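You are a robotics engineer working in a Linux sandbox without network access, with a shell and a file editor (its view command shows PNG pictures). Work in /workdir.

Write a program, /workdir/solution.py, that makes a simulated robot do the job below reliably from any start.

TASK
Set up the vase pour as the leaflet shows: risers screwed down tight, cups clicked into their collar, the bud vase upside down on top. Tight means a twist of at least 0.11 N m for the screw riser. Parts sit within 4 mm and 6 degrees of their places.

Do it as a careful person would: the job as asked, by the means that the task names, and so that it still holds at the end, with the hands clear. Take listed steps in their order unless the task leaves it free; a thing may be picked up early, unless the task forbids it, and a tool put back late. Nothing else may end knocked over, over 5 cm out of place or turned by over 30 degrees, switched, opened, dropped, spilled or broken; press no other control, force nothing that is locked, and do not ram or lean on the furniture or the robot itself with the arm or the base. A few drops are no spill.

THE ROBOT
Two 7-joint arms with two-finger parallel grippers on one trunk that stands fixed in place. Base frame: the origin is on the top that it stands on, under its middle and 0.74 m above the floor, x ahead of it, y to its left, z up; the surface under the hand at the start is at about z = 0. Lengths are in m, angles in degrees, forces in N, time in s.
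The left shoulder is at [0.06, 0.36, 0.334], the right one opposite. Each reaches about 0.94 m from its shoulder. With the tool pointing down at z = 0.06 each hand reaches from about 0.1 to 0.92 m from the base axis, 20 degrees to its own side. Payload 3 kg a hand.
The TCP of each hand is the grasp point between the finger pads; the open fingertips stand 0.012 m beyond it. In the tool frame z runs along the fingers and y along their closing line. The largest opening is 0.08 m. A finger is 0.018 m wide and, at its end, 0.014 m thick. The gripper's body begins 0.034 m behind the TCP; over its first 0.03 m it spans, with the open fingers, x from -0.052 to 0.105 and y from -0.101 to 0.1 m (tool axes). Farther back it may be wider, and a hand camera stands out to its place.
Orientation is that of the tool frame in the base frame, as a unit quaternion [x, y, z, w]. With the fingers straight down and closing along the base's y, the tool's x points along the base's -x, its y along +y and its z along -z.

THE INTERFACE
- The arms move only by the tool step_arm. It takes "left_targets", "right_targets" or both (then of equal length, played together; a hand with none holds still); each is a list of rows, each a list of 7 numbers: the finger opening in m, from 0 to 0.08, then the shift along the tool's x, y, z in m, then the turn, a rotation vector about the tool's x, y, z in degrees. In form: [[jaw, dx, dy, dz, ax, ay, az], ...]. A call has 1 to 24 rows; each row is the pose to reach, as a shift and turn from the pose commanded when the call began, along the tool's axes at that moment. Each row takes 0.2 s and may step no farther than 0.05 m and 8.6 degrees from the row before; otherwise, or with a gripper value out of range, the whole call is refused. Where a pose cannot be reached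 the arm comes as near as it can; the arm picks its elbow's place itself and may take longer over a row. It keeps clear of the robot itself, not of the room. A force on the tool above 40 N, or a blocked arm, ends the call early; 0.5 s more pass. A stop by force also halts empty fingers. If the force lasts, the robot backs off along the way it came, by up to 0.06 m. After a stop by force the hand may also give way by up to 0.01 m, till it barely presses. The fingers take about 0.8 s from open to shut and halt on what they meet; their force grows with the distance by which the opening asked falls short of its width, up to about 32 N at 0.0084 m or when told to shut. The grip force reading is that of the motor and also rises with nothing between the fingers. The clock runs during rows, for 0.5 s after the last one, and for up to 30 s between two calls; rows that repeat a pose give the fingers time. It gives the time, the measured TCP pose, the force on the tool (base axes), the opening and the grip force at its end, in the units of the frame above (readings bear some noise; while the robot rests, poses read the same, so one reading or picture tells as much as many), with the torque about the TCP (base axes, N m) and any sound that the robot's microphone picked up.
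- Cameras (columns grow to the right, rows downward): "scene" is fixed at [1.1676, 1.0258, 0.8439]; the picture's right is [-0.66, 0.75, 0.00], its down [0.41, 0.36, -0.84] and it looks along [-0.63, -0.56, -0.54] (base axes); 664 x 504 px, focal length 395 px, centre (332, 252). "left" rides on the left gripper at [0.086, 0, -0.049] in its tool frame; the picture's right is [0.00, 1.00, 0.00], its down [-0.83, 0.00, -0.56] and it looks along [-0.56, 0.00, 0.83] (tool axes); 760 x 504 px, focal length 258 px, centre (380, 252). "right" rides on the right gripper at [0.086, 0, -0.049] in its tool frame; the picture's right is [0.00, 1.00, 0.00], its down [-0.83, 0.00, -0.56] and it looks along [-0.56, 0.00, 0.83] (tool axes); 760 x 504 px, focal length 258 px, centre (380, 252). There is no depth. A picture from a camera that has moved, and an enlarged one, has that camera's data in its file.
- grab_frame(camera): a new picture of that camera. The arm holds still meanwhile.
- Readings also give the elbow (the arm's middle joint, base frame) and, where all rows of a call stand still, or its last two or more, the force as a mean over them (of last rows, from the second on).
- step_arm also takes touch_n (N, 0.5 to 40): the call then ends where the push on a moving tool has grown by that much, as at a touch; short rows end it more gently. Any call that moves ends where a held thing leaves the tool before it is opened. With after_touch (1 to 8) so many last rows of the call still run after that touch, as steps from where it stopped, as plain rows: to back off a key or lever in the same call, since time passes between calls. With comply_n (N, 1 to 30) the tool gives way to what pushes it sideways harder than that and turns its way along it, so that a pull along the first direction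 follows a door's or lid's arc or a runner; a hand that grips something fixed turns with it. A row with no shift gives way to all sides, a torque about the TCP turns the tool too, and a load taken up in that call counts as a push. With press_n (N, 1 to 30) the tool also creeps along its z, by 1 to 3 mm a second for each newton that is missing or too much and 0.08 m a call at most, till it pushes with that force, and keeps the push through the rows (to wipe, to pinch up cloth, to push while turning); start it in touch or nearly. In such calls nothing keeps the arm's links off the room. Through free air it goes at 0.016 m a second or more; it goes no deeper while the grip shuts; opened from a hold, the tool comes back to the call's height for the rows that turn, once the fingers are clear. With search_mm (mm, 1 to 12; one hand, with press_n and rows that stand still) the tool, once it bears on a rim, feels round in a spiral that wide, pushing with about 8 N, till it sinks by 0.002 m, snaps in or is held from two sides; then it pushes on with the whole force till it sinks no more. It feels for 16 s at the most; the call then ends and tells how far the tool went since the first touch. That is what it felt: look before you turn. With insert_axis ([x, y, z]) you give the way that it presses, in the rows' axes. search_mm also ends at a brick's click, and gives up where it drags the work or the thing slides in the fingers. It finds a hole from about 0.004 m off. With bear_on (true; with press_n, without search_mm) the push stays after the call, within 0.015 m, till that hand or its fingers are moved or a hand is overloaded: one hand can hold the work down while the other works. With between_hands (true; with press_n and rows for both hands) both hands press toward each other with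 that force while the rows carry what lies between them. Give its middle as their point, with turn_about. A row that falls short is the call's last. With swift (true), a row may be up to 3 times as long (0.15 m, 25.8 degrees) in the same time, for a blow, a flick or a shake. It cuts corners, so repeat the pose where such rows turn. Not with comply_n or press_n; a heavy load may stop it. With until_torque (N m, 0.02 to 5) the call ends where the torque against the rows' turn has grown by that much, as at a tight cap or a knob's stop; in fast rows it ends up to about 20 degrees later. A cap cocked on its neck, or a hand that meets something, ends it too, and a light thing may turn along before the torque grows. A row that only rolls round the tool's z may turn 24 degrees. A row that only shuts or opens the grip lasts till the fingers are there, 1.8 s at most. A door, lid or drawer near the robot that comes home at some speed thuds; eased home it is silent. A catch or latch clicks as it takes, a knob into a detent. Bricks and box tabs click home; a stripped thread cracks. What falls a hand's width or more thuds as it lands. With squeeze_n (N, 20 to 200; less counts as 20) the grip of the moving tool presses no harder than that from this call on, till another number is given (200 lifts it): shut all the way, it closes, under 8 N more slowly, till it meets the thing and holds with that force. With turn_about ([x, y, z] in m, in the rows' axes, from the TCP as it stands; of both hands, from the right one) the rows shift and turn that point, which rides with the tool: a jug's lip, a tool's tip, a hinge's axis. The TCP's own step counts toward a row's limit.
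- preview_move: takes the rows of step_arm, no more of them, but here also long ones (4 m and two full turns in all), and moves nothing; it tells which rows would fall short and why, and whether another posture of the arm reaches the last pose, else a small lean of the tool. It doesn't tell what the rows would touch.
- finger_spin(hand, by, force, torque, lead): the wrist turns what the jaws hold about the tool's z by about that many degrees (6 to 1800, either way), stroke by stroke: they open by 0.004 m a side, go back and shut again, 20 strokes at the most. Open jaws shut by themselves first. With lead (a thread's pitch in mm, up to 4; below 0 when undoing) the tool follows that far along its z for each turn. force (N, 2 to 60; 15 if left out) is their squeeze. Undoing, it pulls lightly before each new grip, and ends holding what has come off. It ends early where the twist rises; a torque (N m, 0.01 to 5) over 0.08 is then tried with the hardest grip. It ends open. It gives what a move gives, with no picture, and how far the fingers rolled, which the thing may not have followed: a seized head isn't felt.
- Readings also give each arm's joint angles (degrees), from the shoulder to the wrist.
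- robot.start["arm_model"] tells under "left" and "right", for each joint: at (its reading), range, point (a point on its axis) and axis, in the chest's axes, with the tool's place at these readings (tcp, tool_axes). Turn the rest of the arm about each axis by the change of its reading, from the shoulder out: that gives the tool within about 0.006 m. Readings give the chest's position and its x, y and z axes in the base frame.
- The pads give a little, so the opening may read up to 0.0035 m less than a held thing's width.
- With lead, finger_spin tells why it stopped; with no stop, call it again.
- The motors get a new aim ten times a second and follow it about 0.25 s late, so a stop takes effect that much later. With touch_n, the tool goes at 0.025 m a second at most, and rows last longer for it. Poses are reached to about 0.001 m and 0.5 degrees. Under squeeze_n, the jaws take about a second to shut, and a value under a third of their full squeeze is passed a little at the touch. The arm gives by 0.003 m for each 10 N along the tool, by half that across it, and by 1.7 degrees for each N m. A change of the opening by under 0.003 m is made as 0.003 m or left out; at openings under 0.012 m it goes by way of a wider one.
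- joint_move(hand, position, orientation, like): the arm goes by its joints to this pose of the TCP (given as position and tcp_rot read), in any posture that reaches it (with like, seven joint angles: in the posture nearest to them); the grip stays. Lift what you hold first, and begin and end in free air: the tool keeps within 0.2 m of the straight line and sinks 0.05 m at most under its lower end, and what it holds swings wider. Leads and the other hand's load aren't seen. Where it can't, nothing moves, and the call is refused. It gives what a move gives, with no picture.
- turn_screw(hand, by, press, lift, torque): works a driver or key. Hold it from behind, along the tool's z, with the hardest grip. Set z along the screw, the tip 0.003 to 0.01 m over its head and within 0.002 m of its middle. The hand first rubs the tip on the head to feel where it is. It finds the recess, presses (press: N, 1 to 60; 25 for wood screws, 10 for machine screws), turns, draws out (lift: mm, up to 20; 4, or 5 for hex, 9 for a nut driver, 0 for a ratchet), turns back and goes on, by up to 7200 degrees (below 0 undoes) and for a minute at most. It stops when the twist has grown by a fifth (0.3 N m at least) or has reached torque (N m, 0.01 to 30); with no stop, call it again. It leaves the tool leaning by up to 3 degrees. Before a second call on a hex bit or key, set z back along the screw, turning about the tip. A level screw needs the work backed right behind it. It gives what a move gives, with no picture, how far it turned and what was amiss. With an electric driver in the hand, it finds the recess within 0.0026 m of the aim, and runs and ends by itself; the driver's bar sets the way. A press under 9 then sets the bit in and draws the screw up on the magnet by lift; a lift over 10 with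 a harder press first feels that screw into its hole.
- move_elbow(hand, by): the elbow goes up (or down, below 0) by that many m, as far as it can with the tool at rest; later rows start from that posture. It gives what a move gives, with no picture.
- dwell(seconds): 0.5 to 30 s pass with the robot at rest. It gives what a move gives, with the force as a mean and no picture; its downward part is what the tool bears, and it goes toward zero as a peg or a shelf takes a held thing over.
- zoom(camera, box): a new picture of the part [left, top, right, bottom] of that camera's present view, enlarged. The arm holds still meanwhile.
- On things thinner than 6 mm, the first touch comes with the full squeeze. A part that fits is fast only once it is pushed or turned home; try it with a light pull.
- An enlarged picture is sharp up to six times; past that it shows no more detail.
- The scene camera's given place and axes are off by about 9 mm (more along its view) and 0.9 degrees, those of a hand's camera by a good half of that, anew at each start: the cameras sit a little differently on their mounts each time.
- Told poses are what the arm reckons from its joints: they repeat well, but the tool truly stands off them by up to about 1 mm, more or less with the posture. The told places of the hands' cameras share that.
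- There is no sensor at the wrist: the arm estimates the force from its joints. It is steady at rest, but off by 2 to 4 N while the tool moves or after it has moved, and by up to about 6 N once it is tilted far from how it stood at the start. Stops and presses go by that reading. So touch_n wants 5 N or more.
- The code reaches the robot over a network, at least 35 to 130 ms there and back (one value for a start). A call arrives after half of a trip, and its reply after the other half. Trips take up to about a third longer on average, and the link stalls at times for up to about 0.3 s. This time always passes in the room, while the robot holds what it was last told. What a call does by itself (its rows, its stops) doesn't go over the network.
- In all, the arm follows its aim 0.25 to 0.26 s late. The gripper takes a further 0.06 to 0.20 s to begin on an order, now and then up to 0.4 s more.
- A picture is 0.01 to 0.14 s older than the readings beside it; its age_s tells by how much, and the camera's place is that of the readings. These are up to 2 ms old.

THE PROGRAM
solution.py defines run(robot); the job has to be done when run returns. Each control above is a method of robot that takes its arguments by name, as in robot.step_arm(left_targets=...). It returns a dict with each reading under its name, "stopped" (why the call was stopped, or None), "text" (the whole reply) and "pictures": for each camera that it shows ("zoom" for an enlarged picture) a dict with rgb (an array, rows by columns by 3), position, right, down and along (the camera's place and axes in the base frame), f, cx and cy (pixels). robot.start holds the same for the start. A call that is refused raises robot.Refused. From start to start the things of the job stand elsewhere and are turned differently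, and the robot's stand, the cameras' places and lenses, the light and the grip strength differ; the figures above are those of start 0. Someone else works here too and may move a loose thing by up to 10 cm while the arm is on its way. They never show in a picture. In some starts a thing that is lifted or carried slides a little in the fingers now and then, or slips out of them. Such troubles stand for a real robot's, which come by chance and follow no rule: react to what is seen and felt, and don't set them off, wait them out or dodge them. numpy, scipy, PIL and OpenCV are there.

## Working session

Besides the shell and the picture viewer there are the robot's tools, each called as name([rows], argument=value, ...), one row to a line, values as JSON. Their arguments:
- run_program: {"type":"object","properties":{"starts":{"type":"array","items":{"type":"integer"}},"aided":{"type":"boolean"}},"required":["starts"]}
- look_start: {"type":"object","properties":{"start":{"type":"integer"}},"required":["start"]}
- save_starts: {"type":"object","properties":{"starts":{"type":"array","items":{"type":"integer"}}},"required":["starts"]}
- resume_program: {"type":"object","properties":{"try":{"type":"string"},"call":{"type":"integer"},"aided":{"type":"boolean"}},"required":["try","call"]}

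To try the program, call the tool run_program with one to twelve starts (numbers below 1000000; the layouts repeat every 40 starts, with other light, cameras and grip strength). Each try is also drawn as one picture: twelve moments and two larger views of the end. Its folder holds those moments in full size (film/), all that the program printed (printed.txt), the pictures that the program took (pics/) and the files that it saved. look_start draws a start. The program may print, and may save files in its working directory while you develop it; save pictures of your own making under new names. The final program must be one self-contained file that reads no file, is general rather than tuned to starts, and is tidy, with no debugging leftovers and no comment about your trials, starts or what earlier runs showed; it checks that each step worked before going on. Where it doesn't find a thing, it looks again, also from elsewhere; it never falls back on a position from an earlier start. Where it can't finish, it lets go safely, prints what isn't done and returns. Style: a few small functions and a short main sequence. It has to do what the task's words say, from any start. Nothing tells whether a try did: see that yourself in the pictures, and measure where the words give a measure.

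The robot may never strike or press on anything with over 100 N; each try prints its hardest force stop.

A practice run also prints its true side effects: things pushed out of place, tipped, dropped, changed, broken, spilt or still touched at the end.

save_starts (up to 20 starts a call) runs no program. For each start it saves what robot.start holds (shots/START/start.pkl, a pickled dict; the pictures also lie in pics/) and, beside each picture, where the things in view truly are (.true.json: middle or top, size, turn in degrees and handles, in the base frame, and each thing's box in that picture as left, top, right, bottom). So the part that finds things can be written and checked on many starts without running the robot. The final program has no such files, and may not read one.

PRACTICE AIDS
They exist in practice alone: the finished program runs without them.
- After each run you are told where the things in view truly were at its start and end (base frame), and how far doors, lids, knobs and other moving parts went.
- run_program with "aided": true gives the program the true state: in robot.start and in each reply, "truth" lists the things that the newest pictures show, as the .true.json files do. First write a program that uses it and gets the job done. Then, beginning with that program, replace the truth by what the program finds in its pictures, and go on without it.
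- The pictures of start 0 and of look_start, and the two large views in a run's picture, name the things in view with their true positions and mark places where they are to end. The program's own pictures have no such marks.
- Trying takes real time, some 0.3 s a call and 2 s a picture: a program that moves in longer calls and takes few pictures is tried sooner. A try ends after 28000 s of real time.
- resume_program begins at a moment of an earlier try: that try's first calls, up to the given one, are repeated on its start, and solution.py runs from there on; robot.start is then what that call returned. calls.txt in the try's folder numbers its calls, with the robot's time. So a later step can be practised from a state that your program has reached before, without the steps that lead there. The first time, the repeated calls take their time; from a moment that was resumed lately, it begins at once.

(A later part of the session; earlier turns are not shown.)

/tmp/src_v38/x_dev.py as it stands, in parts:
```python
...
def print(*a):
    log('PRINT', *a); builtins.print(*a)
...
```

run_program(starts=[141,143,144,145,146,147,148,149,150,151,152,153], aided=false)

```text
start 141: the program ran to its end; ended at 1672 s after 622 calls; force stops 0; side effects: none; picture: runs/049_start141/film.png
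truly, at the start (base frame, m): drip pan middle [0.492, 0.037, 0.014], turned 90.0 degrees; white canvas middle [0.58, 0.3, 0.045], turned 90.0 degrees; pocket level middle [0.56, -0.233, 0.023], turned -30.0 degrees; wide cup middle [0.395, 0.227, 0.047], turned -5.0 degrees; bud vase middle [0.305, 0.364, 0.052], turned -106.0 degrees; screw riser middle [0.655, -0.401, 0.026], turned -53.0 degrees; screw riser middle [0.632, -0.302, 0.032], turned 98.0 degrees; screw riser middle [0.461, -0.204, 0.021], turned -180.0 degrees; screw riser middle [0.568, -0.32, 0.026], turned -146.0 degrees; cup collar middle [0.654, -0.193, 0.018], turned -55.0 degrees; slim cup middle [0.451, -0.276, 0.026], turned -89.0 degrees; parts board middle [0.524, -0.323, 0.005], turned 98.0 degrees; parts board middle [0.53, 0.3, 0.025], turned 90.0 degrees; paint-stained t-shirt middle [0.29, -0.535, 0.054], its own corners (two of the hem, then the upper outer ends) [[0.269, -0.629, 0.002], [0.273, -0.592, 0.001], [0.368, -0.634, 0.021], [0.306, -0.63, 0.002]], the middle of its top edge [0.289, -0.486, 0.099], 12% lying open; leaflet middle [0.207, -0.048, 0.133], turned 87.0 degrees
truly, at the end (base frame, m): drip pan middle [0.483, 0.04, 0.014], turned 86.0 degrees; white canvas middle [0.483, 0.04, 0.057], turned 86.0 degrees; pocket level middle [0.479, -0.04, 0.079], turned -4.0 degrees; wide cup middle [0.482, 0.038, 0.102], turned -19.0 degrees; bud vase middle [0.485, 0.041, 0.214], turned -90.0 degrees; screw riser middle [0.517, -0.027, 0.035], turned -98.0 degrees; screw riser middle [0.526, 0.101, 0.035], turned 113.0 degrees; screw riser middle [0.449, 0.106, 0.035], turned -121.0 degrees; screw riser middle [0.44, -0.021, 0.035], turned -116.0 degrees; cup collar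 middle [0.482, 0.038, 0.142], turned -57.0 degrees; slim cup middle [0.482, 0.038, 0.201], turned -135.0 degrees; paint-stained t-shirt middle [0.29, -0.535, 0.054], its own corners (two of the hem, then the upper outer ends) [[0.269, -0.629, 0.002], [0.273, -0.592, 0.001], [0.368, -0.634, 0.021], [0.306, -0.63, 0.002]], the middle of its top edge [0.289, -0.486, 0.099], 12% lying open; parts board middle [0.524, -0.323, 0.005], turned 98.0 degrees; parts board middle [0.53, 0.3, 0.025], turned 90.0 degrees
Setback: the riser has moved
Setback: the wide cup is in the way
Setback: the riser is not tight on its nut

start 143: the program ran to its end; ended at 1572 s after 547 calls; force stops 0; side effects: none; picture: runs/049_start143/film.png
truly, at the start (base frame, m): drip pan middle [0.566, 0.068, 0.014], turned 92.0 degrees; white canvas middle [0.63, 0.35, 0.045], turned 90.0 degrees; pocket level middle [0.565, -0.138, 0.023], turned 83.0 degrees; wide cup middle [0.485, 0.295, 0.047], turned 90.0 degrees; bud vase middle [0.379, 0.369, 0.052], turned -155.0 degrees; screw riser middle [0.747, -0.388, 0.017], turned -47.0 degrees; screw riser middle [0.734, -0.218, 0.026], turned 59.0 degrees; screw riser middle [0.606, -0.294, 0.026], turned 163.0 degrees; screw riser middle [0.728, -0.282, 0.026], turned -35.0 degrees; cup collar middle [0.53, -0.291, 0.022], turned -133.0 degrees; slim cup middle [0.629, -0.146, 0.026], turned -170.0 degrees; parts board middle [0.592, -0.225, 0.005], turned 87.0 degrees; parts board middle [0.58, 0.35, 0.025], turned 90.0 degrees; leaflet middle [0.259, -0.014, 0.133], turned 107.0 degrees; paint-stained t-shirt middle [0.34, -0.485, 0.054], its own corners (two of the hem, then the upper outer ends) [[0.319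, -0.579, 0.002], [0.323, -0.542, 0.001], [0.418, -0.583, 0.021], [0.356, -0.58, 0.002]], the middle of its top edge [0.339, -0.436, 0.099], 12% lying open
truly, at the end (base frame, m): drip pan middle [0.561, 0.064, 0.014], turned 89.0 degrees; white canvas middle [0.562, 0.065, 0.057], turned 90.0 degrees; pocket level middle [0.562, -0.015, 0.079], turned -1.0 degrees; wide cup middle [0.561, 0.066, 0.102], turned 59.0 degrees; bud vase middle [0.56, 0.066, 0.214], turned -40.0 degrees; screw riser middle [0.598, 0.0, 0.035], turned -19.0 degrees; screw riser middle [0.521, 0.001, 0.035], turned 15.0 degrees; cup collar middle [0.561, 0.066, 0.142], turned -133.0 degrees; slim cup middle [0.561, 0.066, 0.201], turned -165.0 degrees; paint-stained t-shirt middle [0.34, -0.485, 0.054], its own corners (two of the hem, then the upper outer ends) [[0.319, -0.579, 0.002], [0.323, -0.542, 0.001], [0.418, -0.583, 0.021], [0.356, -0.58, 0.002]], the middle of its top edge [0.339, -0.436, 0.099], 12% lying open; parts board middle [0.58, 0.35, 0.025], turned 90.0 degrees; parts board middle [0.592, -0.225, 0.005], turned 87.0 degrees
Setback: no room to carry the canvas

start 144: the program ran to its end; ended at 1610 s after 583 calls; force stops 0; side effects: none; picture: runs/049_start144/film.png
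truly, at the start (base frame, m): drip pan middle [0.56, -0.04, 0.014], turned 90.0 degrees; white canvas middle [0.649, 0.279, 0.045], turned 80.0 degrees; pocket level middle [0.695, -0.32, 0.023], turned -139.0 degrees; wide cup middle [0.475, 0.219, 0.047], turned -171.0 degrees; bud vase middle [0.373, 0.294, 0.052], turned -84.0 degrees; screw riser middle [0.695, -0.23, 0.026], turned -36.0 degrees; screw riser middle [0.555, -0.202, 0.021], turned -158.0 degrees; screw riser middle [0.616, -0.368, 0.026], turned 135.0 degrees; screw riser middle [0.586, -0.307, 0.026], turned 55.0 degrees; cup collar middle [0.509, -0.408, 0.022], turned -107.0 degrees; slim cup middle [0.491, -0.322, 0.026], turned 93.0 degrees; parts board middle [0.58, -0.33, 0.005], turned 90.0 degrees; parts board middle [0.6, 0.288, 0.025], turned 80.0 degrees; paint-stained t-shirt middle [0.34, -0.585, 0.054], its own corners (two of the hem, then the upper outer ends) [[0.319, -0.679, 0.002], [0.323, -0.642, 0.001], [0.418, -0.684, 0.021], [0.356, -0.68, 0.002]], the middle of its top edge [0.339, -0.536, 0.099], 12% lying open; leaflet middle [0.247, -0.03, 0.133], turned 104.0 degrees
truly, at the end (base frame, m): drip pan middle [0.556, -0.044, 0.014], turned 87.0 degrees; white canvas middle [0.556, -0.043, 0.057], turned 88.0 degrees; pocket level middle [0.551, -0.124, 0.079], turned 176.0 degrees; wide cup middle [0.555, -0.044, 0.102], turned 174.0 degrees; bud vase middle [0.555, -0.044, 0.214], turned -148.0 degrees; screw riser middle [0.513, -0.106, 0.035], turned -62.0 degrees; screw riser middle [0.59, -0.11, 0.035], turned 32.0 degrees; cup collar middle [0.555, -0.044, 0.142], turned -107.0 degrees; slim cup middle [0.555, -0.044, 0.201], turned -180.0 degrees; paint-stained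 t-shirt middle [0.34, -0.585, 0.054], its own corners (two of the hem, then the upper outer ends) [[0.319, -0.679, 0.002], [0.323, -0.642, 0.001], [0.418, -0.684, 0.021], [0.356, -0.68, 0.002]], the middle of its top edge [0.339, -0.536, 0.099], 12% lying open; parts board middle [0.58, -0.33, 0.005], turned 90.0 degrees; parts board middle [0.6, 0.288, 0.025], turned 80.0 degrees
Setback: no room to handle the riser
Setback: the vase has moved

start 145: the program ran to its end; ended at 1598 s after 561 calls; force stops 1, the hardest at 40 N; side effects: none; picture: runs/049_start145/film.png
truly, at the start (base frame, m): drip pan middle [0.532, -0.034, 0.014], turned 100.0 degrees; white canvas middle [0.641, 0.278, 0.045], turned 90.0 degrees; pocket level middle [0.507, -0.238, 0.023], turned -26.0 degrees; wide cup middle [0.372, 0.255, 0.038], turned -54.0 degrees; bud vase middle [0.473, 0.364, 0.061], turned 99.0 degrees; screw riser middle [0.624, -0.379, 0.026], turned 58.0 degrees; screw riser middle [0.738, -0.309, 0.017], turned 177.0 degrees; screw riser middle [0.518, -0.31, 0.026], turned 154.0 degrees; screw riser middle [0.672, -0.211, 0.017], turned 137.0 degrees; cup collar middle [0.539, -0.391, 0.022], turned 83.0 degrees; slim cup middle [0.634, -0.281, 0.026], turned 64.0 degrees; parts board middle [0.574, -0.344, 0.005], turned 86.0 degrees; parts board middle [0.591, 0.277, 0.025], turned 90.0 degrees; leaflet middle [0.254, -0.063, 0.133], turned 83.0 degrees; paint-stained t-shirt middle [0.34, -0.585, 0.054], its own corners (two of the hem, then the upper outer ends) [[0.319, -0.679, 0.002], [0.323, -0.642, 0.001], [0.418, -0.683, 0.021], [0.356, -0.68, 0.002]], the middle of its top edge [0.339, -0.536, 0.099], 12% lying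 open
truly, at the end (base frame, m): drip pan middle [0.528, -0.039, 0.014], turned 96.0 degrees; white canvas middle [0.528, -0.039, 0.057], turned 95.0 degrees; pocket level middle [0.537, -0.117, 0.079], turned 6.0 degrees; wide cup middle [0.528, -0.038, 0.102], turned -54.0 degrees; bud vase middle [0.529, -0.039, 0.214], turned 66.0 degrees; screw riser middle [0.483, 0.021, 0.035], turned 162.0 degrees; screw riser middle [0.573, -0.098, 0.035], turned -140.0 degrees; screw riser middle [0.496, -0.106, 0.035], turned 51.0 degrees; screw riser middle [0.56, 0.029, 0.035], turned 129.0 degrees; cup collar middle [0.528, -0.038, 0.142], turned 99.0 degrees; slim cup middle [0.528, -0.038, 0.201], turned -176.0 degrees; paint-stained t-shirt middle [0.34, -0.585, 0.054], its own corners (two of the hem, then the upper outer ends) [[0.319, -0.679, 0.002], [0.323, -0.642, 0.001], [0.418, -0.683, 0.021], [0.356, -0.68, 0.002]], the middle of its top edge [0.339, -0.536, 0.099], 12% lying open; parts board middle [0.574, -0.344, 0.005], turned 86.0 degrees; parts board middle [0.591, 0.277, 0.025], turned 90.0 degrees
Setback: the riser has moved

start 146: the program ran to its end; ended at 1860 s after 745 calls; force stops 0; side effects: none; picture: runs/049_start146/film.png
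truly, at the start (base frame, m): drip pan middle [0.603, -0.002, 0.014], turned -179.0 degrees; white canvas middle [0.648, 0.241, 0.045], turned 87.0 degrees; pocket level middle [0.711, -0.254, 0.023], turned -150.0 degrees; wide cup middle [0.374, 0.233, 0.038], turned -173.0 degrees; bud vase middle [0.445, 0.445, 0.028], turned -174.0 degrees; screw riser middle [0.711, -0.381, 0.026], turned -67.0 degrees; screw riser middle [0.501, -0.211, 0.026], turned -92.0 degrees; screw riser middle [0.549, -0.303, 0.026], turned -93.0 degrees; screw riser middle [0.561, -0.251, 0.026], turned -72.0 degrees; cup collar middle [0.601, -0.369, 0.022], turned 177.0 degrees; slim cup middle [0.503, -0.266, 0.067], turned 85.0 degrees; parts board middle [0.579, -0.314, 0.005], turned 85.0 degrees; parts board middle [0.598, 0.244, 0.025], turned 87.0 degrees; leaflet middle [0.248, -0.083, 0.133], turned 106.0 degrees; paint-stained t-shirt middle [0.34, -0.585, 0.054], its own corners (two of the hem, then the upper outer ends) [[0.319, -0.679, 0.002], [0.323, -0.642, 0.001], [0.418, -0.684, 0.021], [0.356, -0.68, 0.002]], the middle of its top edge [0.339, -0.536, 0.099], 12% lying open
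truly, at the end (base frame, m): drip pan middle [0.598, -0.012, 0.014], turned 176.0 degrees; white canvas middle [0.6, -0.011, 0.057], turned 176.0 degrees; pocket level middle [0.678, -0.016, 0.079], turned -94.0 degrees; wide cup middle [0.601, -0.01, 0.102], turned -173.0 degrees; bud vase middle [0.598, -0.012, 0.214], turned 90.0 degrees; screw riser middle [0.665, 0.022, 0.035], turned -154.0 degrees; screw riser middle [0.537, 0.031, 0.035], turned -98.0 degrees; screw riser middle [0.659, -0.055, 0.035], turned -131.0 degrees; screw riser middle [0.532, -0.046, 0.035], turned -29.0 degrees; cup collar middle [0.601, -0.01, 0.142], turned -168.0 degrees; slim cup middle [0.601, -0.01, 0.201], turned 86.0 degrees; paint-stained t-shirt middle [0.34, -0.585, 0.054], its own corners (two of the hem, then the upper outer ends) [[0.319, -0.679, 0.002], [0.323, -0.642, 0.001], [0.418, -0.684, 0.021], [0.356, -0.68, 0.002]], the middle of its top edge [0.339, -0.536, 0.099], 12% lying open; parts board middle [0.579, -0.314, 0.005], turned 85.0 degrees; parts board middle [0.598, 0.244, 0.025], turned 87.0 degrees
Setback: the riser has moved
Setback: no room to handle the riser
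Setback: the riser has moved
Setback: no room to handle the riser
Setback: no room to handle the riser

start 147: the program ran to its end; ended at 1668 s after 584 calls; force stops 0; side effects: none; picture: runs/049_start147/film.png
truly, at the start (base frame, m): drip pan middle [0.516, 0.067, 0.014], turned 88.0 degrees; white canvas middle [0.609, 0.371, 0.045], turned 92.0 degrees; pocket level middle [0.44, -0.134, 0.023], turned -153.0 degrees; wide cup middle [0.336, 0.339, 0.038], turned -160.0 degrees; bud vase middle [0.436, 0.457, 0.061], turned 25.0 degrees; screw riser middle [0.609, -0.238, 0.026], turned 172.0 degrees; screw riser middle [0.598, -0.155, 0.026], turned 21.0 degrees; screw riser middle [0.628, -0.314, 0.026], turned 57.0 degrees; screw riser middle [0.54, -0.145, 0.026], turned -169.0 degrees; cup collar middle [0.498, -0.298, 0.022], turned 24.0 degrees; slim cup middle [0.451, -0.201, 0.067], turned 93.0 degrees; parts board middle [0.533, -0.237, 0.005], turned 93.0 degrees; parts board middle [0.559, 0.369, 0.025], turned 92.0 degrees
truly, at the end (base frame, m): drip pan middle [0.506, 0.061, 0.014], turned 85.0 degrees; white canvas middle [0.507, 0.061, 0.057], turned 86.0 degrees; pocket level middle [0.499, -0.018, 0.079], turned 175.0 degrees; wide cup middle [0.506, 0.061, 0.102], turned -116.0 degrees; bud vase middle [0.508, 0.061, 0.214], turned 156.0 degrees; screw riser middle [0.55, 0.121, 0.035], turned 179.0 degrees; screw riser middle [0.462, 0.0, 0.035], turned 21.0 degrees; screw riser middle [0.473, 0.128, 0.035], turned 150.0 degrees; screw riser middle [0.539, -0.006, 0.035], turned -164.0 degrees; cup collar middle [0.506, 0.061, 0.142], turned 45.0 degrees; slim cup middle [0.506, 0.061, 0.201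], turned 106.0 degrees; paint-stained t-shirt middle [0.29, -0.485, 0.054], its own corners (two of the hem, then the upper outer ends) [[0.269, -0.579, 0.002], [0.273, -0.542, 0.001], [0.368, -0.584, 0.021], [0.306, -0.58, 0.002]], the middle of its top edge [0.289, -0.436, 0.099], 12% lying open; parts board middle [0.559, 0.369, 0.025], turned 92.0 degrees; parts board middle [0.533, -0.237, 0.005], turned 93.0 degrees
Setback: the riser has moved
Setback: no room to handle the riser

start 148: the program ran to its end; ended at 1545 s after 532 calls; force stops 0; side effects: none; picture: runs/049_start148/film.png
truly, at the start (base frame, m): drip pan middle [0.649, 0.025, 0.014], turned -89.0 degrees; white canvas middle [0.638, 0.311, 0.045], turned 91.0 degrees; pocket level middle [0.51, -0.236, 0.023], turned 4.0 degrees; wide cup middle [0.376, 0.381, 0.038], turned -39.0 degrees; bud vase middle [0.492, 0.354, 0.061], turned 91.0 degrees; screw riser middle [0.721, -0.25, 0.026], turned 149.0 degrees; screw riser middle [0.616, -0.38, 0.026], turned -108.0 degrees; screw riser middle [0.495, -0.285, 0.026], turned 18.0 degrees; screw riser middle [0.595, -0.295, 0.026], turned 175.0 degrees; cup collar middle [0.529, -0.365, 0.022], turned 170.0 degrees; slim cup middle [0.626, -0.134, 0.017], turned -83.0 degrees; parts board middle [0.582, -0.292, 0.005], turned 92.0 degrees; paint-stained t-shirt middle [0.34, -0.535, 0.054], its own corners (two of the hem, then the upper outer ends) [[0.319, -0.629, 0.002], [0.323, -0.592, 0.001], [0.418, -0.633, 0.021], [0.356, -0.63, 0.002]], the middle of its top edge [0.339, -0.486, 0.099], 12% lying open; leaflet middle [0.256, -0.092, 0.133], turned 84.0 degrees; parts board middle [0.588, 0.311,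 0.025], turned 91.0 degrees
truly, at the end (base frame, m): drip pan middle [0.644, 0.023, 0.014], turned -92.0 degrees; white canvas middle [0.645, 0.024, 0.057], turned 88.0 degrees; pocket level middle [0.648, 0.104, 0.079], turned -2.0 degrees; wide cup middle [0.644, 0.024, 0.102], turned -38.0 degrees; bud vase middle [0.645, 0.023, 0.214], turned 74.0 degrees; screw riser middle [0.68, -0.042, 0.035], turned -151.0 degrees; screw riser middle [0.603, -0.04, 0.035], turned 15.0 degrees; cup collar middle [0.644, 0.024, 0.142], turned -175.0 degrees; slim cup middle [0.644, 0.024, 0.201], turned 39.0 degrees; paint-stained t-shirt middle [0.34, -0.535, 0.054], its own corners (two of the hem, then the upper outer ends) [[0.319, -0.629, 0.002], [0.323, -0.592, 0.001], [0.418, -0.633, 0.021], [0.356, -0.63, 0.002]], the middle of its top edge [0.339, -0.486, 0.099], 12% lying open; parts board middle [0.588, 0.311, 0.025], turned 91.0 degrees; parts board middle [0.582, -0.292, 0.005], turned 92.0 degrees
Setback: no room to handle the slim cup

start 149: the program ran to its end; ended at 1753 s after 620 calls; force stops 0; side effects: none; picture: runs/049_start149/film.png
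truly, at the start (base frame, m): drip pan middle [0.438, 0.022, 0.014], turned 95.0 degrees; white canvas middle [0.529, 0.329, 0.045], turned 96.0 degrees; pocket level middle [0.519, -0.182, 0.023], turned 154.0 degrees; wide cup middle [0.38, 0.269, 0.047], turned 119.0 degrees; bud vase middle [0.325, 0.412, 0.061], turned -26.0 degrees; screw riser middle [0.526, -0.278, 0.026], turned -163.0 degrees; screw riser middle [0.602, -0.362, 0.026], turned 141.0 degrees; screw riser middle [0.613, -0.264, 0.026], turned -34.0 degrees; screw riser middle [0.616, -0.08, 0.017], turned -175.0 degrees; cup collar middle [0.416, -0.349, 0.022], turned 92.0 degrees; slim cup middle [0.411, -0.222, 0.026], turned 44.0 degrees; parts board middle [0.488, -0.286, 0.005], turned 92.0 degrees; parts board middle [0.479, 0.324, 0.025], turned 96.0 degrees
truly, at the end (base frame, m): drip pan middle [0.438, 0.021, 0.014], turned 90.0 degrees; white canvas middle [0.439, 0.022, 0.057], turned 90.0 degrees; pocket level middle [0.44, -0.059, 0.079], turned -180.0 degrees; wide cup middle [0.438, 0.021, 0.102], turned 104.0 degrees; bud vase middle [0.439, 0.022, 0.214], turned 119.0 degrees; screw riser middle [0.4, -0.043, 0.035], turned -125.0 degrees; screw riser middle [0.399, 0.085, 0.035], turned 14.0 degrees; screw riser middle [0.477, -0.043, 0.035], turned 29.0 degrees; screw riser middle [0.476, 0.085, 0.035], turned -94.0 degrees; cup collar middle [0.438, 0.021, 0.142], turned 107.0 degrees; slim cup middle [0.438, 0.021, 0.201], turned -180.0 degrees; parts board middle [0.479, 0.324, 0.025], turned 96.0 degrees; paint-stained t-shirt middle [0.24, -0.535, 0.054], its own corners (two of the hem, then the upper outer ends) [[0.219, -0.629, 0.002], [0.223, -0.592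, 0.001], [0.318, -0.634, 0.021], [0.256, -0.63, 0.002]], the middle of its top edge [0.239, -0.486, 0.099], 12% lying open; parts board middle [0.488, -0.286, 0.005], turned 92.0 degrees
Setback: the riser is no longer in the fingers
Setback: no room to carry the canvas
Setback: the vase has slid in the fingers

start 150: the program ran to its end; ended at 1687 s after 586 calls; force stops 0; side effects: none; picture: runs/049_start150/film.png
truly, at the start (base frame, m): drip pan middle [0.598, 0.077, 0.014], turned -6.0 degrees; white canvas middle [0.665, 0.376, 0.045], turned 88.0 degrees; pocket level middle [0.654, -0.106, 0.021], turned -48.0 degrees; wide cup middle [0.495, 0.308, 0.047], turned -114.0 degrees; bud vase middle [0.393, 0.41, 0.052], turned 98.0 degrees; screw riser middle [0.681, -0.223, 0.026], turned -46.0 degrees; screw riser middle [0.527, -0.233, 0.026], turned 54.0 degrees; screw riser middle [0.582, -0.279, 0.026], turned -167.0 degrees; screw riser middle [0.627, -0.336, 0.026], turned -87.0 degrees; cup collar middle [0.493, -0.33, 0.022], turned -154.0 degrees; slim cup middle [0.581, -0.142, 0.026], turned -2.0 degrees; parts board middle [0.58, -0.23, 0.005], turned 90.0 degrees; parts board middle [0.615, 0.377, 0.025], turned 88.0 degrees; paint-stained t-shirt middle [0.34, -0.485, 0.054], its own corners (two of the hem, then the upper outer ends) [[0.319, -0.579, 0.002], [0.323, -0.542, 0.001], [0.418, -0.583, 0.021], [0.356, -0.58, 0.002]], the middle of its top edge [0.339, -0.436, 0.099], 12% lying open; leaflet middle [0.255, 0.031, 0.133], turned 88.0 degrees
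truly, at the end (base frame, m): drip pan middle [0.593, 0.073, 0.014], turned -10.0 degrees; white canvas middle [0.593, 0.074, 0.057], turned 170.0 degrees; pocket level middle [0.515, 0.088, 0.079], turned -100.0 degrees; wide cup middle [0.592, 0.075, 0.102], turned -84.0 degrees; bud vase middle [0.592, 0.073, 0.214], turned 82.0 degrees; screw riser middle [0.537, 0.121, 0.035], turned -151.0 degrees; screw riser middle [0.663, 0.1, 0.035], turned -3.0 degrees; screw riser middle [0.65, 0.024, 0.035], turned -165.0 degrees; screw riser middle [0.524, 0.045, 0.035], turned -121.0 degrees; cup collar middle [0.592, 0.075, 0.142], turned -108.0 degrees; slim cup middle [0.592, 0.075, 0.201], turned 60.0 degrees; paint-stained t-shirt middle [0.34, -0.485, 0.054], its own corners (two of the hem, then the upper outer ends) [[0.319, -0.579, 0.002], [0.323, -0.542, 0.001], [0.418, -0.583, 0.021], [0.356, -0.58, 0.002]], the middle of its top edge [0.339, -0.436, 0.099], 12% lying open; parts board middle [0.615, 0.377, 0.025], turned 88.0 degrees; parts board middle [0.58, -0.23, 0.005], turned 90.0 degrees
Setback: no room to carry the canvas

start 151: the program ran to its end; ended at 1623 s after 589 calls; force stops 0; side effects: none; picture: runs/049_start151/film.png
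truly, at the start (base frame, m): drip pan middle [0.54, 0.004, 0.014], turned 174.0 degrees; white canvas middle [0.589, 0.334, 0.045], turned 102.0 degrees; pocket level middle [0.552, -0.371, 0.023], turned 142.0 degrees; wide cup middle [0.391, 0.266, 0.045], turned -172.0 degrees; bud vase middle [0.298, 0.35, 0.028], turned -78.0 degrees; screw riser middle [0.649, -0.385, 0.026], turned -159.0 degrees; screw riser middle [0.664, -0.293, 0.026], turned 99.0 degrees; screw riser middle [0.484, -0.279, 0.026], turned 138.0 degrees; screw riser middle [0.557, -0.249, 0.026], turned 178.0 degrees; cup collar middle [0.455, -0.401, 0.019], turned -77.0 degrees; slim cup middle [0.459, -0.172, 0.026], turned -113.0 degrees; parts board middle [0.53, -0.28, 0.005], turned 90.0 degrees; parts board middle [0.54, 0.323, 0.025], turned 102.0 degrees; paint-stained t-shirt middle [0.29, -0.535, 0.054], its own corners (two of the hem, then the upper outer ends) [[0.269, -0.629, 0.002], [0.273, -0.592, 0.001], [0.368, -0.633, 0.021], [0.306, -0.63, 0.002]], the middle of its top edge [0.289, -0.486, 0.099], 12% lying open
truly, at the end (base frame, m): drip pan middle [0.533, 0.001, 0.014], turned 172.0 degrees; white canvas middle [0.532, 0.001, 0.057], turned 173.0 degrees; pocket level middle [0.612, -0.009, 0.079], turned -98.0 degrees; wide cup middle [0.532, 0.002, 0.102], turned -138.0 degrees; bud vase middle [0.532, 0.002, 0.214], turned 165.0 degrees; screw riser middle [0.602, 0.03, 0.035], turned -152.0 degrees; screw riser middle [0.475, 0.048, 0.035], turned 9.0 degrees; screw riser middle [0.591, -0.046, 0.035], turned 180.0 degrees; screw riser middle [0.464, -0.028, 0.035], turned -106.0 degrees; cup collar middle [0.532, 0.002, 0.142], turned -9.0 degrees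; slim cup middle [0.532, 0.002, 0.201], turned -150.0 degrees; paint-stained t-shirt middle [0.29, -0.535, 0.054], its own corners (two of the hem, then the upper outer ends) [[0.269, -0.629, 0.002], [0.273, -0.592, 0.001], [0.368, -0.633, 0.021], [0.306, -0.63, 0.002]], the middle of its top edge [0.289, -0.486, 0.099], 12% lying open; parts board middle [0.54, 0.323, 0.025], turned 102.0 degrees; parts board middle [0.53, -0.279, 0.005], turned 90.0 degrees
Setback: the level is no longer in the fingers
Setback: joint_move was refused: it found no way there; nothing moved
Setback: joint_move was refused: it found no way there; nothing moved

start 152: the program ran to its end; ended at 1660 s after 580 calls; force stops 0; side effects: none; picture: runs/049_start152/film.png
truly, at the start (base frame, m): drip pan middle [0.489, 0.016, 0.014], turned 3.0 degrees; white canvas middle [0.602, 0.31, 0.045], turned 98.0 degrees; pocket level middle [0.6, -0.196, 0.023], turned -82.0 degrees; wide cup middle [0.419, 0.183, 0.043], turned -85.0 degrees; bud vase middle [0.431, 0.291, 0.061], turned 8.0 degrees; screw riser middle [0.645, -0.387, 0.026], turned 76.0 degrees; screw riser middle [0.539, -0.186, 0.026], turned 29.0 degrees; screw riser middle [0.546, -0.251, 0.026], turned 43.0 degrees; screw riser middle [0.669, -0.227, 0.026], turned 91.0 degrees; cup collar middle [0.478, -0.338, 0.022], turned 59.0 degrees; slim cup middle [0.447, -0.194, 0.026], turned -132.0 degrees; parts board middle [0.527, -0.29, 0.005], turned 91.0 degrees; parts board middle [0.553, 0.304, 0.025], turned 98.0 degrees; paint-stained t-shirt middle [0.29, -0.535, 0.054], its own corners (two of the hem, then the upper outer ends) [[0.269, -0.629, 0.002], [0.273, -0.592, 0.001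], [0.368, -0.633, 0.021], [0.306, -0.63, 0.002]], the middle of its top edge [0.289, -0.486, 0.099], 12% lying open
truly, at the end (base frame, m): drip pan middle [0.488, 0.009, 0.014], turned 0.0 degrees; white canvas middle [0.489, 0.01, 0.057], turned -179.0 degrees; pocket level middle [0.409, 0.01, 0.079], turned -90.0 degrees; wide cup middle [0.489, 0.01, 0.102], turned -129.0 degrees; bud vase middle [0.49, 0.009, 0.214], turned 157.0 degrees; screw riser middle [0.552, 0.048, 0.035], turned 47.0 degrees; screw riser middle [0.424, -0.029, 0.035], turned -123.0 degrees; screw riser middle [0.552, -0.029, 0.035], turned 90.0 degrees; screw riser middle [0.424, 0.048, 0.035], turned -119.0 degrees; cup collar middle [0.489, 0.01, 0.142], turned 26.0 degrees; slim cup middle [0.489, 0.01, 0.201], turned -149.0 degrees; paint-stained t-shirt middle [0.29, -0.535, 0.054], its own corners (two of the hem, then the upper outer ends) [[0.269, -0.629, 0.002], [0.273, -0.592, 0.001], [0.368, -0.633, 0.021], [0.306, -0.63, 0.002]], the middle of its top edge [0.289, -0.486, 0.099], 12% lying open; parts board middle [0.527, -0.29, 0.005], turned 91.0 degrees; parts board middle [0.553, 0.304, 0.025], turned 98.0 degrees
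Setback: the wide cup is in the way
Setback: the collar has moved
Setback: no free way for the right arm

start 153: the program ran to its end; ended at 1546 s after 542 calls; force stops 0; side effects: none; picture: runs/049_start153/film.png
truly, at the start (base frame, m): drip pan middle [0.51, 0.06, 0.014], turned 90.0 degrees; white canvas middle [0.581, 0.389, 0.045], turned 100.0 degrees; pocket level middle [0.65, -0.151, 0.023], turned -13.0 degrees; wide cup middle [0.425, 0.279, 0.047], turned -122.0 degrees; bud vase middle [0.384, 0.399, 0.061], turned -16.0 degrees; screw riser middle [0.631, -0.329, 0.026], turned 9.0 degrees; screw riser middle [0.624, -0.254, 0.026], turned -77.0 degrees; screw riser middle [0.554, -0.226, 0.026], turned -28.0 degrees; screw riser middle [0.509, -0.121, 0.026], turned -43.0 degrees; cup collar middle [0.489, -0.295, 0.022], turned 21.0 degrees; slim cup middle [0.482, -0.186, 0.026], turned 18.0 degrees; parts board middle [0.544, -0.228, 0.005], turned 87.0 degrees; parts board middle [0.532, 0.381, 0.025], turned 100.0 degrees; paint-stained t-shirt middle [0.29, -0.485, 0.054], its own corners (two of the hem, then the upper outer ends) [[0.269, -0.579, 0.002], [0.273, -0.542, 0.001], [0.368, -0.583, 0.021], [0.306, -0.58, 0.002]], the middle of its top edge [0.289, -0.436, 0.099], 12% lying open
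truly, at the end (base frame, m): drip pan middle [0.508, 0.054, 0.014], turned 88.0 degrees; white canvas middle [0.507, 0.055, 0.057], turned 88.0 degrees; pocket level middle [0.505, -0.025, 0.079], turned -2.0 degrees; wide cup middle [0.508, 0.056, 0.102], turned -122.0 degrees; bud vase middle [0.507, 0.055, 0.214], turned -149.0 degrees; screw riser middle [0.472, 0.119, 0.035], turned -120.0 degrees; screw riser middle [0.549, 0.116, 0.035], turned -174.0 degrees; screw riser middle [0.467, -0.009, 0.035], turned 16.0 degrees; screw riser middle [0.544, -0.012, 0.035], turned 0.0 degrees; cup collar middle [0.508, 0.056, 0.142], turned 7.0 degrees; slim cup middle [0.508, 0.056, 0.201], turned 89.0 degrees; paint-stained t-shirt middle [0.29, -0.485, 0.054], its own corners (two of the hem, then the upper outer ends) [[0.269, -0.579, 0.002], [0.273, -0.542, 0.001], [0.368, -0.583, 0.021], [0.306, -0.58, 0.002]], the middle of its top edge [0.289, -0.436, 0.099], 12% lying open; parts board middle [0.532, 0.381, 0.025], turned 100.0 degrees; parts board middle [0.544, -0.228, 0.005], turned 87.0 degrees
Setback: no room for the hand at the riser's place
```

```bash
cd /workdir; cmp solution.py /tmp/solution_v38.py && echo same; ls runs/049_start145 runs/049_start145/film | head -40; for d in runs/049_*; do echo "== $d: $(grep -c . $d/calls.txt) calls; $(grep -c finger_spin $d/calls.txt) spins"; done; grep -n -i "force" runs/049_start145/calls.txt | head; head -5 runs/049_start145/calls.txt
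```

```text
same
runs/049_start145:
calls.txt
film
film.png
pics
printed.txt
solution.py

runs/049_start145/film:
00_0s.png
01_23s.png
02_71s.png
03_95s.png
04_120s.png
05_214s.png
06_371s.png
07_600s.png
08_789s.png
09_996s.png
10_1322s.png
11_1598s.png
== runs/049_start141: 621 calls; 13 spins
== runs/049_start143: 546 calls; 12 spins
== runs/049_start144: 582 calls; 12 spins
== runs/049_start145: 560 calls; 12 spins
== runs/049_start146: 745 calls; 12 spins
== runs/049_start147: 584 calls; 12 spins
== runs/049_start148: 532 calls; 12 spins
== runs/049_start149: 619 calls; 12 spins
== runs/049_start150: 585 calls; 12 spins
== runs/049_start151: 581 calls; 12 spins
== runs/049_start152: 580 calls; 12 spins
== runs/049_start153: 542 calls; 12 spins
1 2.0 s joint_move
2 5.9 s joint_move
3 6.1 s grab_frame
4 9.1 s joint_move
5 9.2 s grab_frame
```

View /workdir/runs/049_start145/film.png

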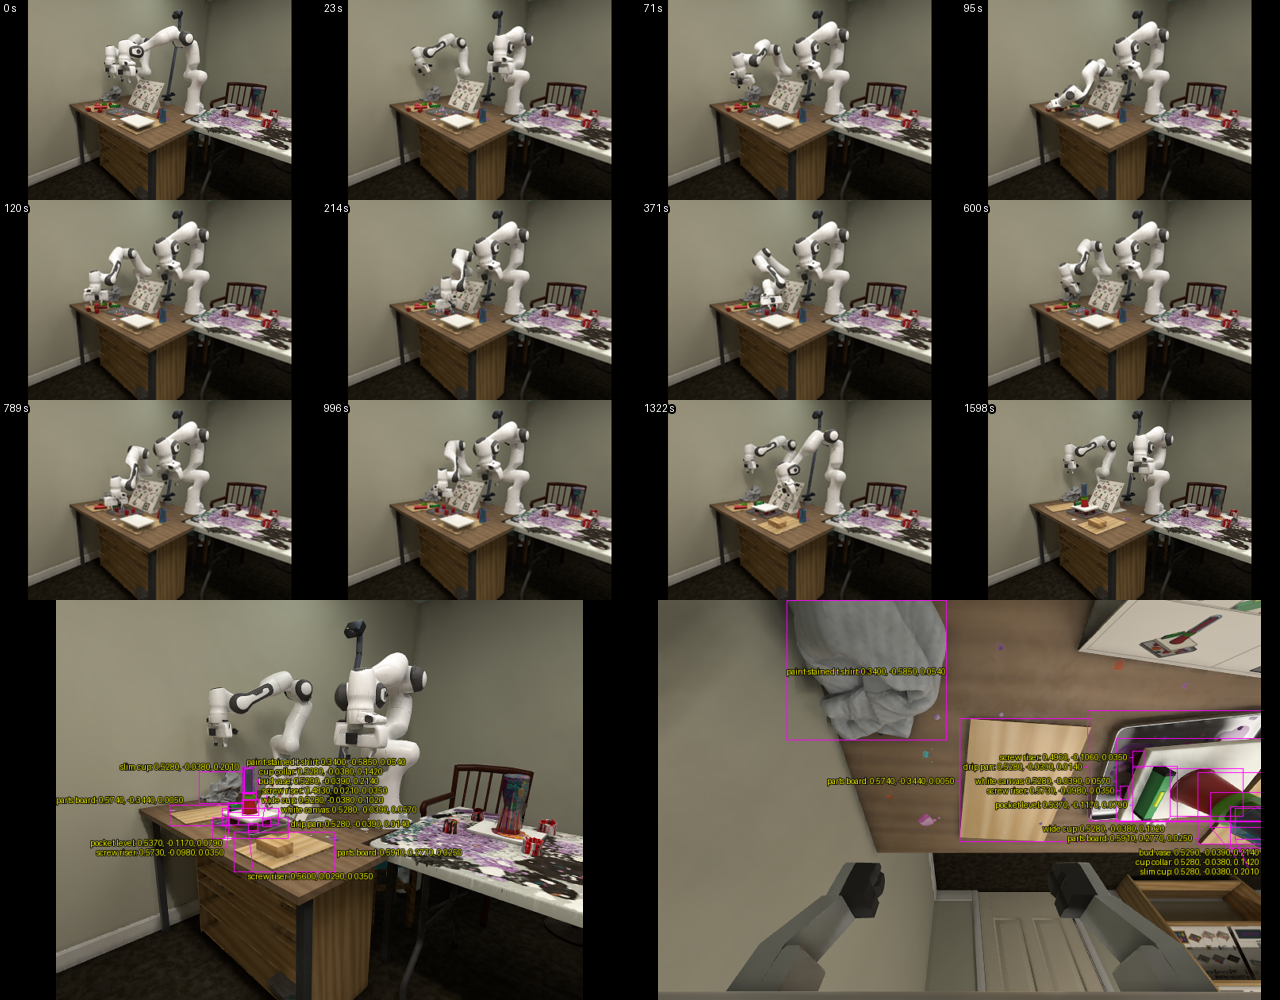

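```bash
cd /workdir && grep -v -E "^[0-9]+ [0-9.]+ s (joint_move|grab_frame|step_arm|dwell|finger_spin)$" runs/049_start145/calls.txt | cut -c1-150 | awk '{k=$0; sub(/^[0-9]+ [0-9.]+ s /,"",k); c[k]++; l[k]=$1} END{for(k in c) print c[k], "last@" l[k], k}'; cat runs/049_start145/printed.txt | head
cat > /tmp/chk.py <<'EOF'
import numpy as np
# start: pan(x,y,yaw), canvas(x,y,yaw), level(x,y,yaw), wide, vase, collar, slim, risers
D={141:((.483,.04,86),(.483,.04,86),(.479,-.04,-4),(.482,.038),(.485,.041),(.482,.038),(.482,.038),[(.517,-.027),(.526,.101),(.449,.106),(.44,-.021)]),
143:((.561,.064,89),(.562,.065,90),(.562,-.015,-1),(.561,.066),(.56,.066),(.561,.066),(.561,.066),[(.598,0),(.521,.001)]),
144:((.556,-.044,87),(.556,-.043,88),(.551,-.124,176),(.555,-.044),(.555,-.044),(.555,-.044),(.555,-.044),[(.513,-.106),(.59,-.11)]),
145:((.528,-.039,96),(.528,-.039,95),(.537,-.117,6),(.528,-.038),(.529,-.039),(.528,-.038),(.528,-.038),[(.483,.021),(.573,-.098),(.496,-.106),(.56,.029)]),
146:((.598,-.012,176),(.6,-.011,176),(.678,-.016,-94),(.601,-.01),(.598,-.012),(.601,-.01),(.601,-.01),[(.665,.022),(.537,.031),(.659,-.055),(.532,-.046)]),
147:((.506,.061,85),(.507,.061,86),(.499,-.018,175),(.506,.061),(.508,.061),(.506,.061),(.506,.061),[(.55,.121),(.462,0),(.473,.128),(.539,-.006)]),
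148:((.644,.023,-92),(.645,.024,88),(.648,.104,-2),(.644,.024),(.645,.023),(.644,.024),(.644,.024),[(.68,-.042),(.603,-.04)]),
149:((.438,.021,90),(.439,.022,90),(.44,-.059,-180),(.438,.021),(.439,.022),(.438,.021),(.438,.021),[(.4,-.043),(.399,.085),(.477,-.043),(.476,.085)]),
150:((.593,.073,-10),(.593,.074,170),(.515,.088,-100),(.592,.075),(.592,.073),(.592,.075),(.592,.075),[(.537,.121),(.663,.1),(.65,.024),(.524,.045)]),
151:((.533,.001,172),(.532,.001,173),(.612,-.009,-98),(.532,.002),(.532,.002),(.532,.002),(.532,.002),[(.602,.03),(.475,.048),(.591,-.046),(.464,-.028)]),
152:((.488,.009,0),(.489,.01,-179),(.409,.01,-90),(.489,.01),(.49,.009),(.489,.01),(.489,.01),[(.552,.048),(.424,-.029),(.552,-.029),(.424,.048)]),
153:((.508,.054,88),(.507,.055,88),(.505,-.025,-2),(.508,.056),(.507,.055),(.508,.056),(.508,.056),[(.472,.119),(.549,.116),(.467,-.009),(.544,-.012)])}
w=lambda a:(a+90)%180-90
for s,(p,c,l,wi,v,co,sl,R) in D.items():
    P=np.array(p[:2]);a=np.radians(p[2]);u=np.array([np.cos(a),np.sin(a)]);n=np.array([-u[1],u[0]])
    d=lambda q,t=P:1000*np.linalg.norm(np.array(q[:2])-t)
    studs=[P+i*.0635*u+j*.038*n for i in(-1,1) for j in(-1,1)]
    print(s,'canvas %.1f/%d°'%(d(c),w(c[2]-p[2])),'level %.1f/%d°'%(d(l,P-.08*u),w(l[2]-p[2]-90)),'wide %.1f (to canvas %.1f)'%(d(wi),d(wi,np.array(c[:2]))),'vase %.1f (to slim %.1f)'%(d(v),d(v,np.array(sl))),'risers %.1f'%max(min(d(r,t) for t in studs) for r in R))
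EOF
python3 /tmp/chk.py
```

```text
Setback: the riser has moved
141 canvas 0.0/0° level 1.6/0° wide 2.2 (to canvas 2.2) vase 2.2 (to slim 4.2) risers 1.1
143 canvas 1.4/1° level 2.6/0° wide 2.0 (to canvas 1.4) vase 2.2 (to slim 1.0) risers 0.9
144 canvas 1.0/1° level 0.8/-1° wide 1.0 (to canvas 1.4) vase 1.0 (to slim 0.0) risers 1.8
145 canvas 0.0/-1° level 1.7/0° wide 1.0 (to canvas 1.0) vase 1.0 (to slim 1.4) risers 1.2
146 canvas 2.2/0° level 1.6/0° wide 3.6 (to canvas 1.4) vase 0.0 (to slim 3.6) risers 1.1
147 canvas 1.0/1° level 0.7/0° wide 0.0 (to canvas 1.0) vase 2.0 (to slim 2.0) risers 1.2
148 canvas 1.4/0° level 1.6/0° wide 1.0 (to canvas 1.0) vase 1.0 (to slim 1.4) risers 1.2
149 canvas 1.4/0° level 2.0/0° wide 0.0 (to canvas 1.4) vase 1.4 (to slim 1.4) risers 1.1
150 canvas 1.0/0° level 1.4/0° wide 2.2 (to canvas 1.4) vase 1.0 (to slim 2.0) risers 1.6
151 canvas 1.0/1° level 1.2/0° wide 1.4 (to canvas 1.0) vase 1.4 (to slim 0.0) risers 0.9
152 canvas 1.4/1° level 1.4/0° wide 1.4 (to canvas 0.0) vase 2.0 (to slim 1.4) risers 1.1
153 canvas 1.4/0° level 1.0/0° wide 2.0 (to canvas 1.4) vase 1.4 (to slim 1.4) risers 1.2
```

```bash
cd /workdir && cat recon.py; cat t61.py; python3 t61.py 049_start141 560 621 | cut -c1-1500; python3 t61.py 049_start146 660 745 | cut -c1-1500; sed -n 1,100p src/d_cam.py | head -75
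```

```text
# views.pkl, camera fixes and a state file from the pictures of a run of the final build
from pv import *
from itertools import groupby
def pic(f):
    j=json.load(open(f[:-4]+'.json')); j=j.get('camera',j) if isinstance(j.get('camera'),dict) else j
    j['rgb']=np.array(Image.open(f).convert('RGB')); return j
for d in sys.argv[1:]:
    s=int(d.split('start')[1]); groups=[(k,list(g)) for k,g in groupby(pics(d),lambda f:'left' if 'left' in f else 'right')][:2]
    out,F=[],{}
    for side,fs in groups:
        fs=fs[:9]; P=[pic(f) for f in fs]
        F[side]=calibrate([View.of(p,OPEN,np.eye(4),np.ones(3)) for p in P])
        out+=[(side,'sur' if k>=len(P)-4 else 'cal',p) for k,p in enumerate(P)]
    pickle.dump((out,[],pickle.load(open(f'shots/{s%40}/start.pkl','rb'))),open(d+'/views.pkl','wb')); pickle.dump(F,open(f'cache/fix{s}.pkl','wb'))
    pickle.dump(dict(cam=[F['right'],F['left']]),open(d+'/state_c_call0.pkl','wb'))
    print(d,[len(g) for _,g in groups],flush=True)
import glob,sys
d='runs/'+sys.argv[1]
C=[l.split() for l in open(d+'/calls.txt') if l[0].isdigit()]
P=[p.split('/')[-1] for p in sorted(glob.glob(d+'/pics/*.png')) if not p.split('/')[-1].startswith('000')]
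k=0;out=[];t0=0
for c in C:
    t=float(c[1])
    if c[3]=='grab_frame': out.append('[%s:%s]'%(c[0],P[k][:5])); k+=1
    else: out.append(c[3][0]+('%.0f'%(t-t0) if t-t0>5 else ''))
    t0=t
a,b=map(int,sys.argv[2:4]); print(' '.join(out[a:b]))
[561:612_r] j j j j s [567:618_l] s j s [571:622_l] j s [574:625_l] j [576:627_l] s j s [580:632_l] s s [583:635_l] s [585:637_l] s6 j j s [590:643_l] s s5 s5 s s s s s s j j [602:655_l] j [604:657_l] s j s s s s s s s s s s j [618:671_l] j [620:673_l] j
s s s s s s s j [669:716_r] j [671:718_r] s j s s s s s s s s s s j [685:733_r] j [687:735_r] j j j j [692:740_l] j j [695:743_l] j j [698:746_l] j [700:748_l] s6 j [703:751_l] s s [706:754_l] s [708:756_l] s7 s s5 s s [714:762_l] s s5 s5 s s s s s s j j [726:775_l] j [728:777_l] s j s s s s s s s s s s j [742:791_l] j [744:793_l] j


# ---------------------------------------------------------------- cameras

MOUNT = pose([0.086, 0, -0.049], axes([-0.5625, 0, 0.8269], Y))
DESK_COLOUR = np.array([132, 110, 87])


def paint_masks(rgb):
    """Which pixels of a white-balanced picture show which paint; gleams and stains within a patch belong to it."""
    image = np.log(cv2.GaussianBlur(rgb.astype(np.float32), (0, 0), 0.7) + 6)
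    warm, yellow, light = image[..., 0] - image[..., 1], image[..., 1] - image[..., 2], image[..., 1] - np.log(116)
    green, blue = (warm < -0.06) & (yellow > 0.12), (warm < -0.07) & (yellow < 0.12)
    wood = (np.abs(warm - 0.22) < 0.14) & (yellow > 0.12) & (light > -0.9)
    usual = cv2.blur((light + yellow) * wood, (251, 251)) / (cv2.blur(wood * 1.0, (251, 251)) + 1e-6)
    glass = (warm < np.where(light < -0.1, 0.08, -0.05)) & (yellow < 0.35) & (light > -1.1)
    glass &= cv2.blur(blue * 1.0, (61, 61)) > 0.02
    brightest = cv2.dilate(light, np.ones((11, 11)))
    pink = warm - 1.5 * np.abs(yellow) > 0.14
    masks = {"red": (warm > 0.45) | pink, "green": green, "blue": blue | glass, "teal": warm < -0.08,
             "level": green | ((light < -0.55) & (warm + yellow < 0.3)), "grey": warm + yellow < 0.22,
             "white": (warm + yellow < 0.22) & (light > np.maximum(brightest - 0.13, 0.25)),
             "wood": wood, "board": wood & (light + yellow > usual + 0.1),
             "yellow": (np.abs(warm) < 0.15) & (yellow > 0.6) & (light > -0.9)}
    for paint, mask in masks.items():
        _, labels, stats, _ = cv2.connectedComponentsWithStats((~mask).astype(np.uint8), connectivity=4)
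        holes = stats[:, cv2.CC_STAT_AREA] < {"grey": 8000, "wood": 300}.get(paint, 1200)
        masks[paint] = (mask | holes[labels]).astype(np.uint8)
    return masks


@dataclass
class View:
    """A picture with its camera: told is the reported pose, fix corrects the mount and gain the colours."""
    rgb: np.ndarray
    told: np.ndarray
    f: float
    middle: np.ndarray
    jaw: float
    fix: np.ndarray
    gain: np.ndarray

    @classmethod
    def of(cls, picture, jaw, fix, gain):
        rot = Rotation.from_matrix(np.transpose([picture[k] for k in ("right", "down", "along")])).as_matrix()
        middle = np.array([picture["cx"], picture["cy"]]) - 0.5
        return cls(np.asarray(picture["rgb"], np.uint8), pose(picture["position"], rot), picture["f"], middle, jaw, fix, gain)

    @cached_property
    def T(self):
        return self.told @ self.fix

    @property
    def eye(self):
        return self.T[:3, 3]

    @cached_property
    def masks(self):
        return paint_masks(self.rgb * self.gain)

    @cached_property
    def coloured(self):
        return self.masks["red"] | self.masks["green"] | self.masks["blue"]

    @cached_property
    def clear(self):
        """Mask of the pixels that the camera's own hand does not hide."""
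        mask = np.ones(self.rgb.shape[:2], np.uint8)
        tool = self.told @ inverse(MOUNT)
        for middle, half in [*finger_boxes(self.jaw), ([0, 0, -0.055], [0.024, 0.1, 0.018])]:
            corners = apply(tool, middle + CORNERS * (np.array(half) + 0.0012))
            cv2.fillConvexPoly(mask, cv2.convexHull(self.project(corners).astype(np.int32)), 0)
        return mask

    def project(self, points):
```

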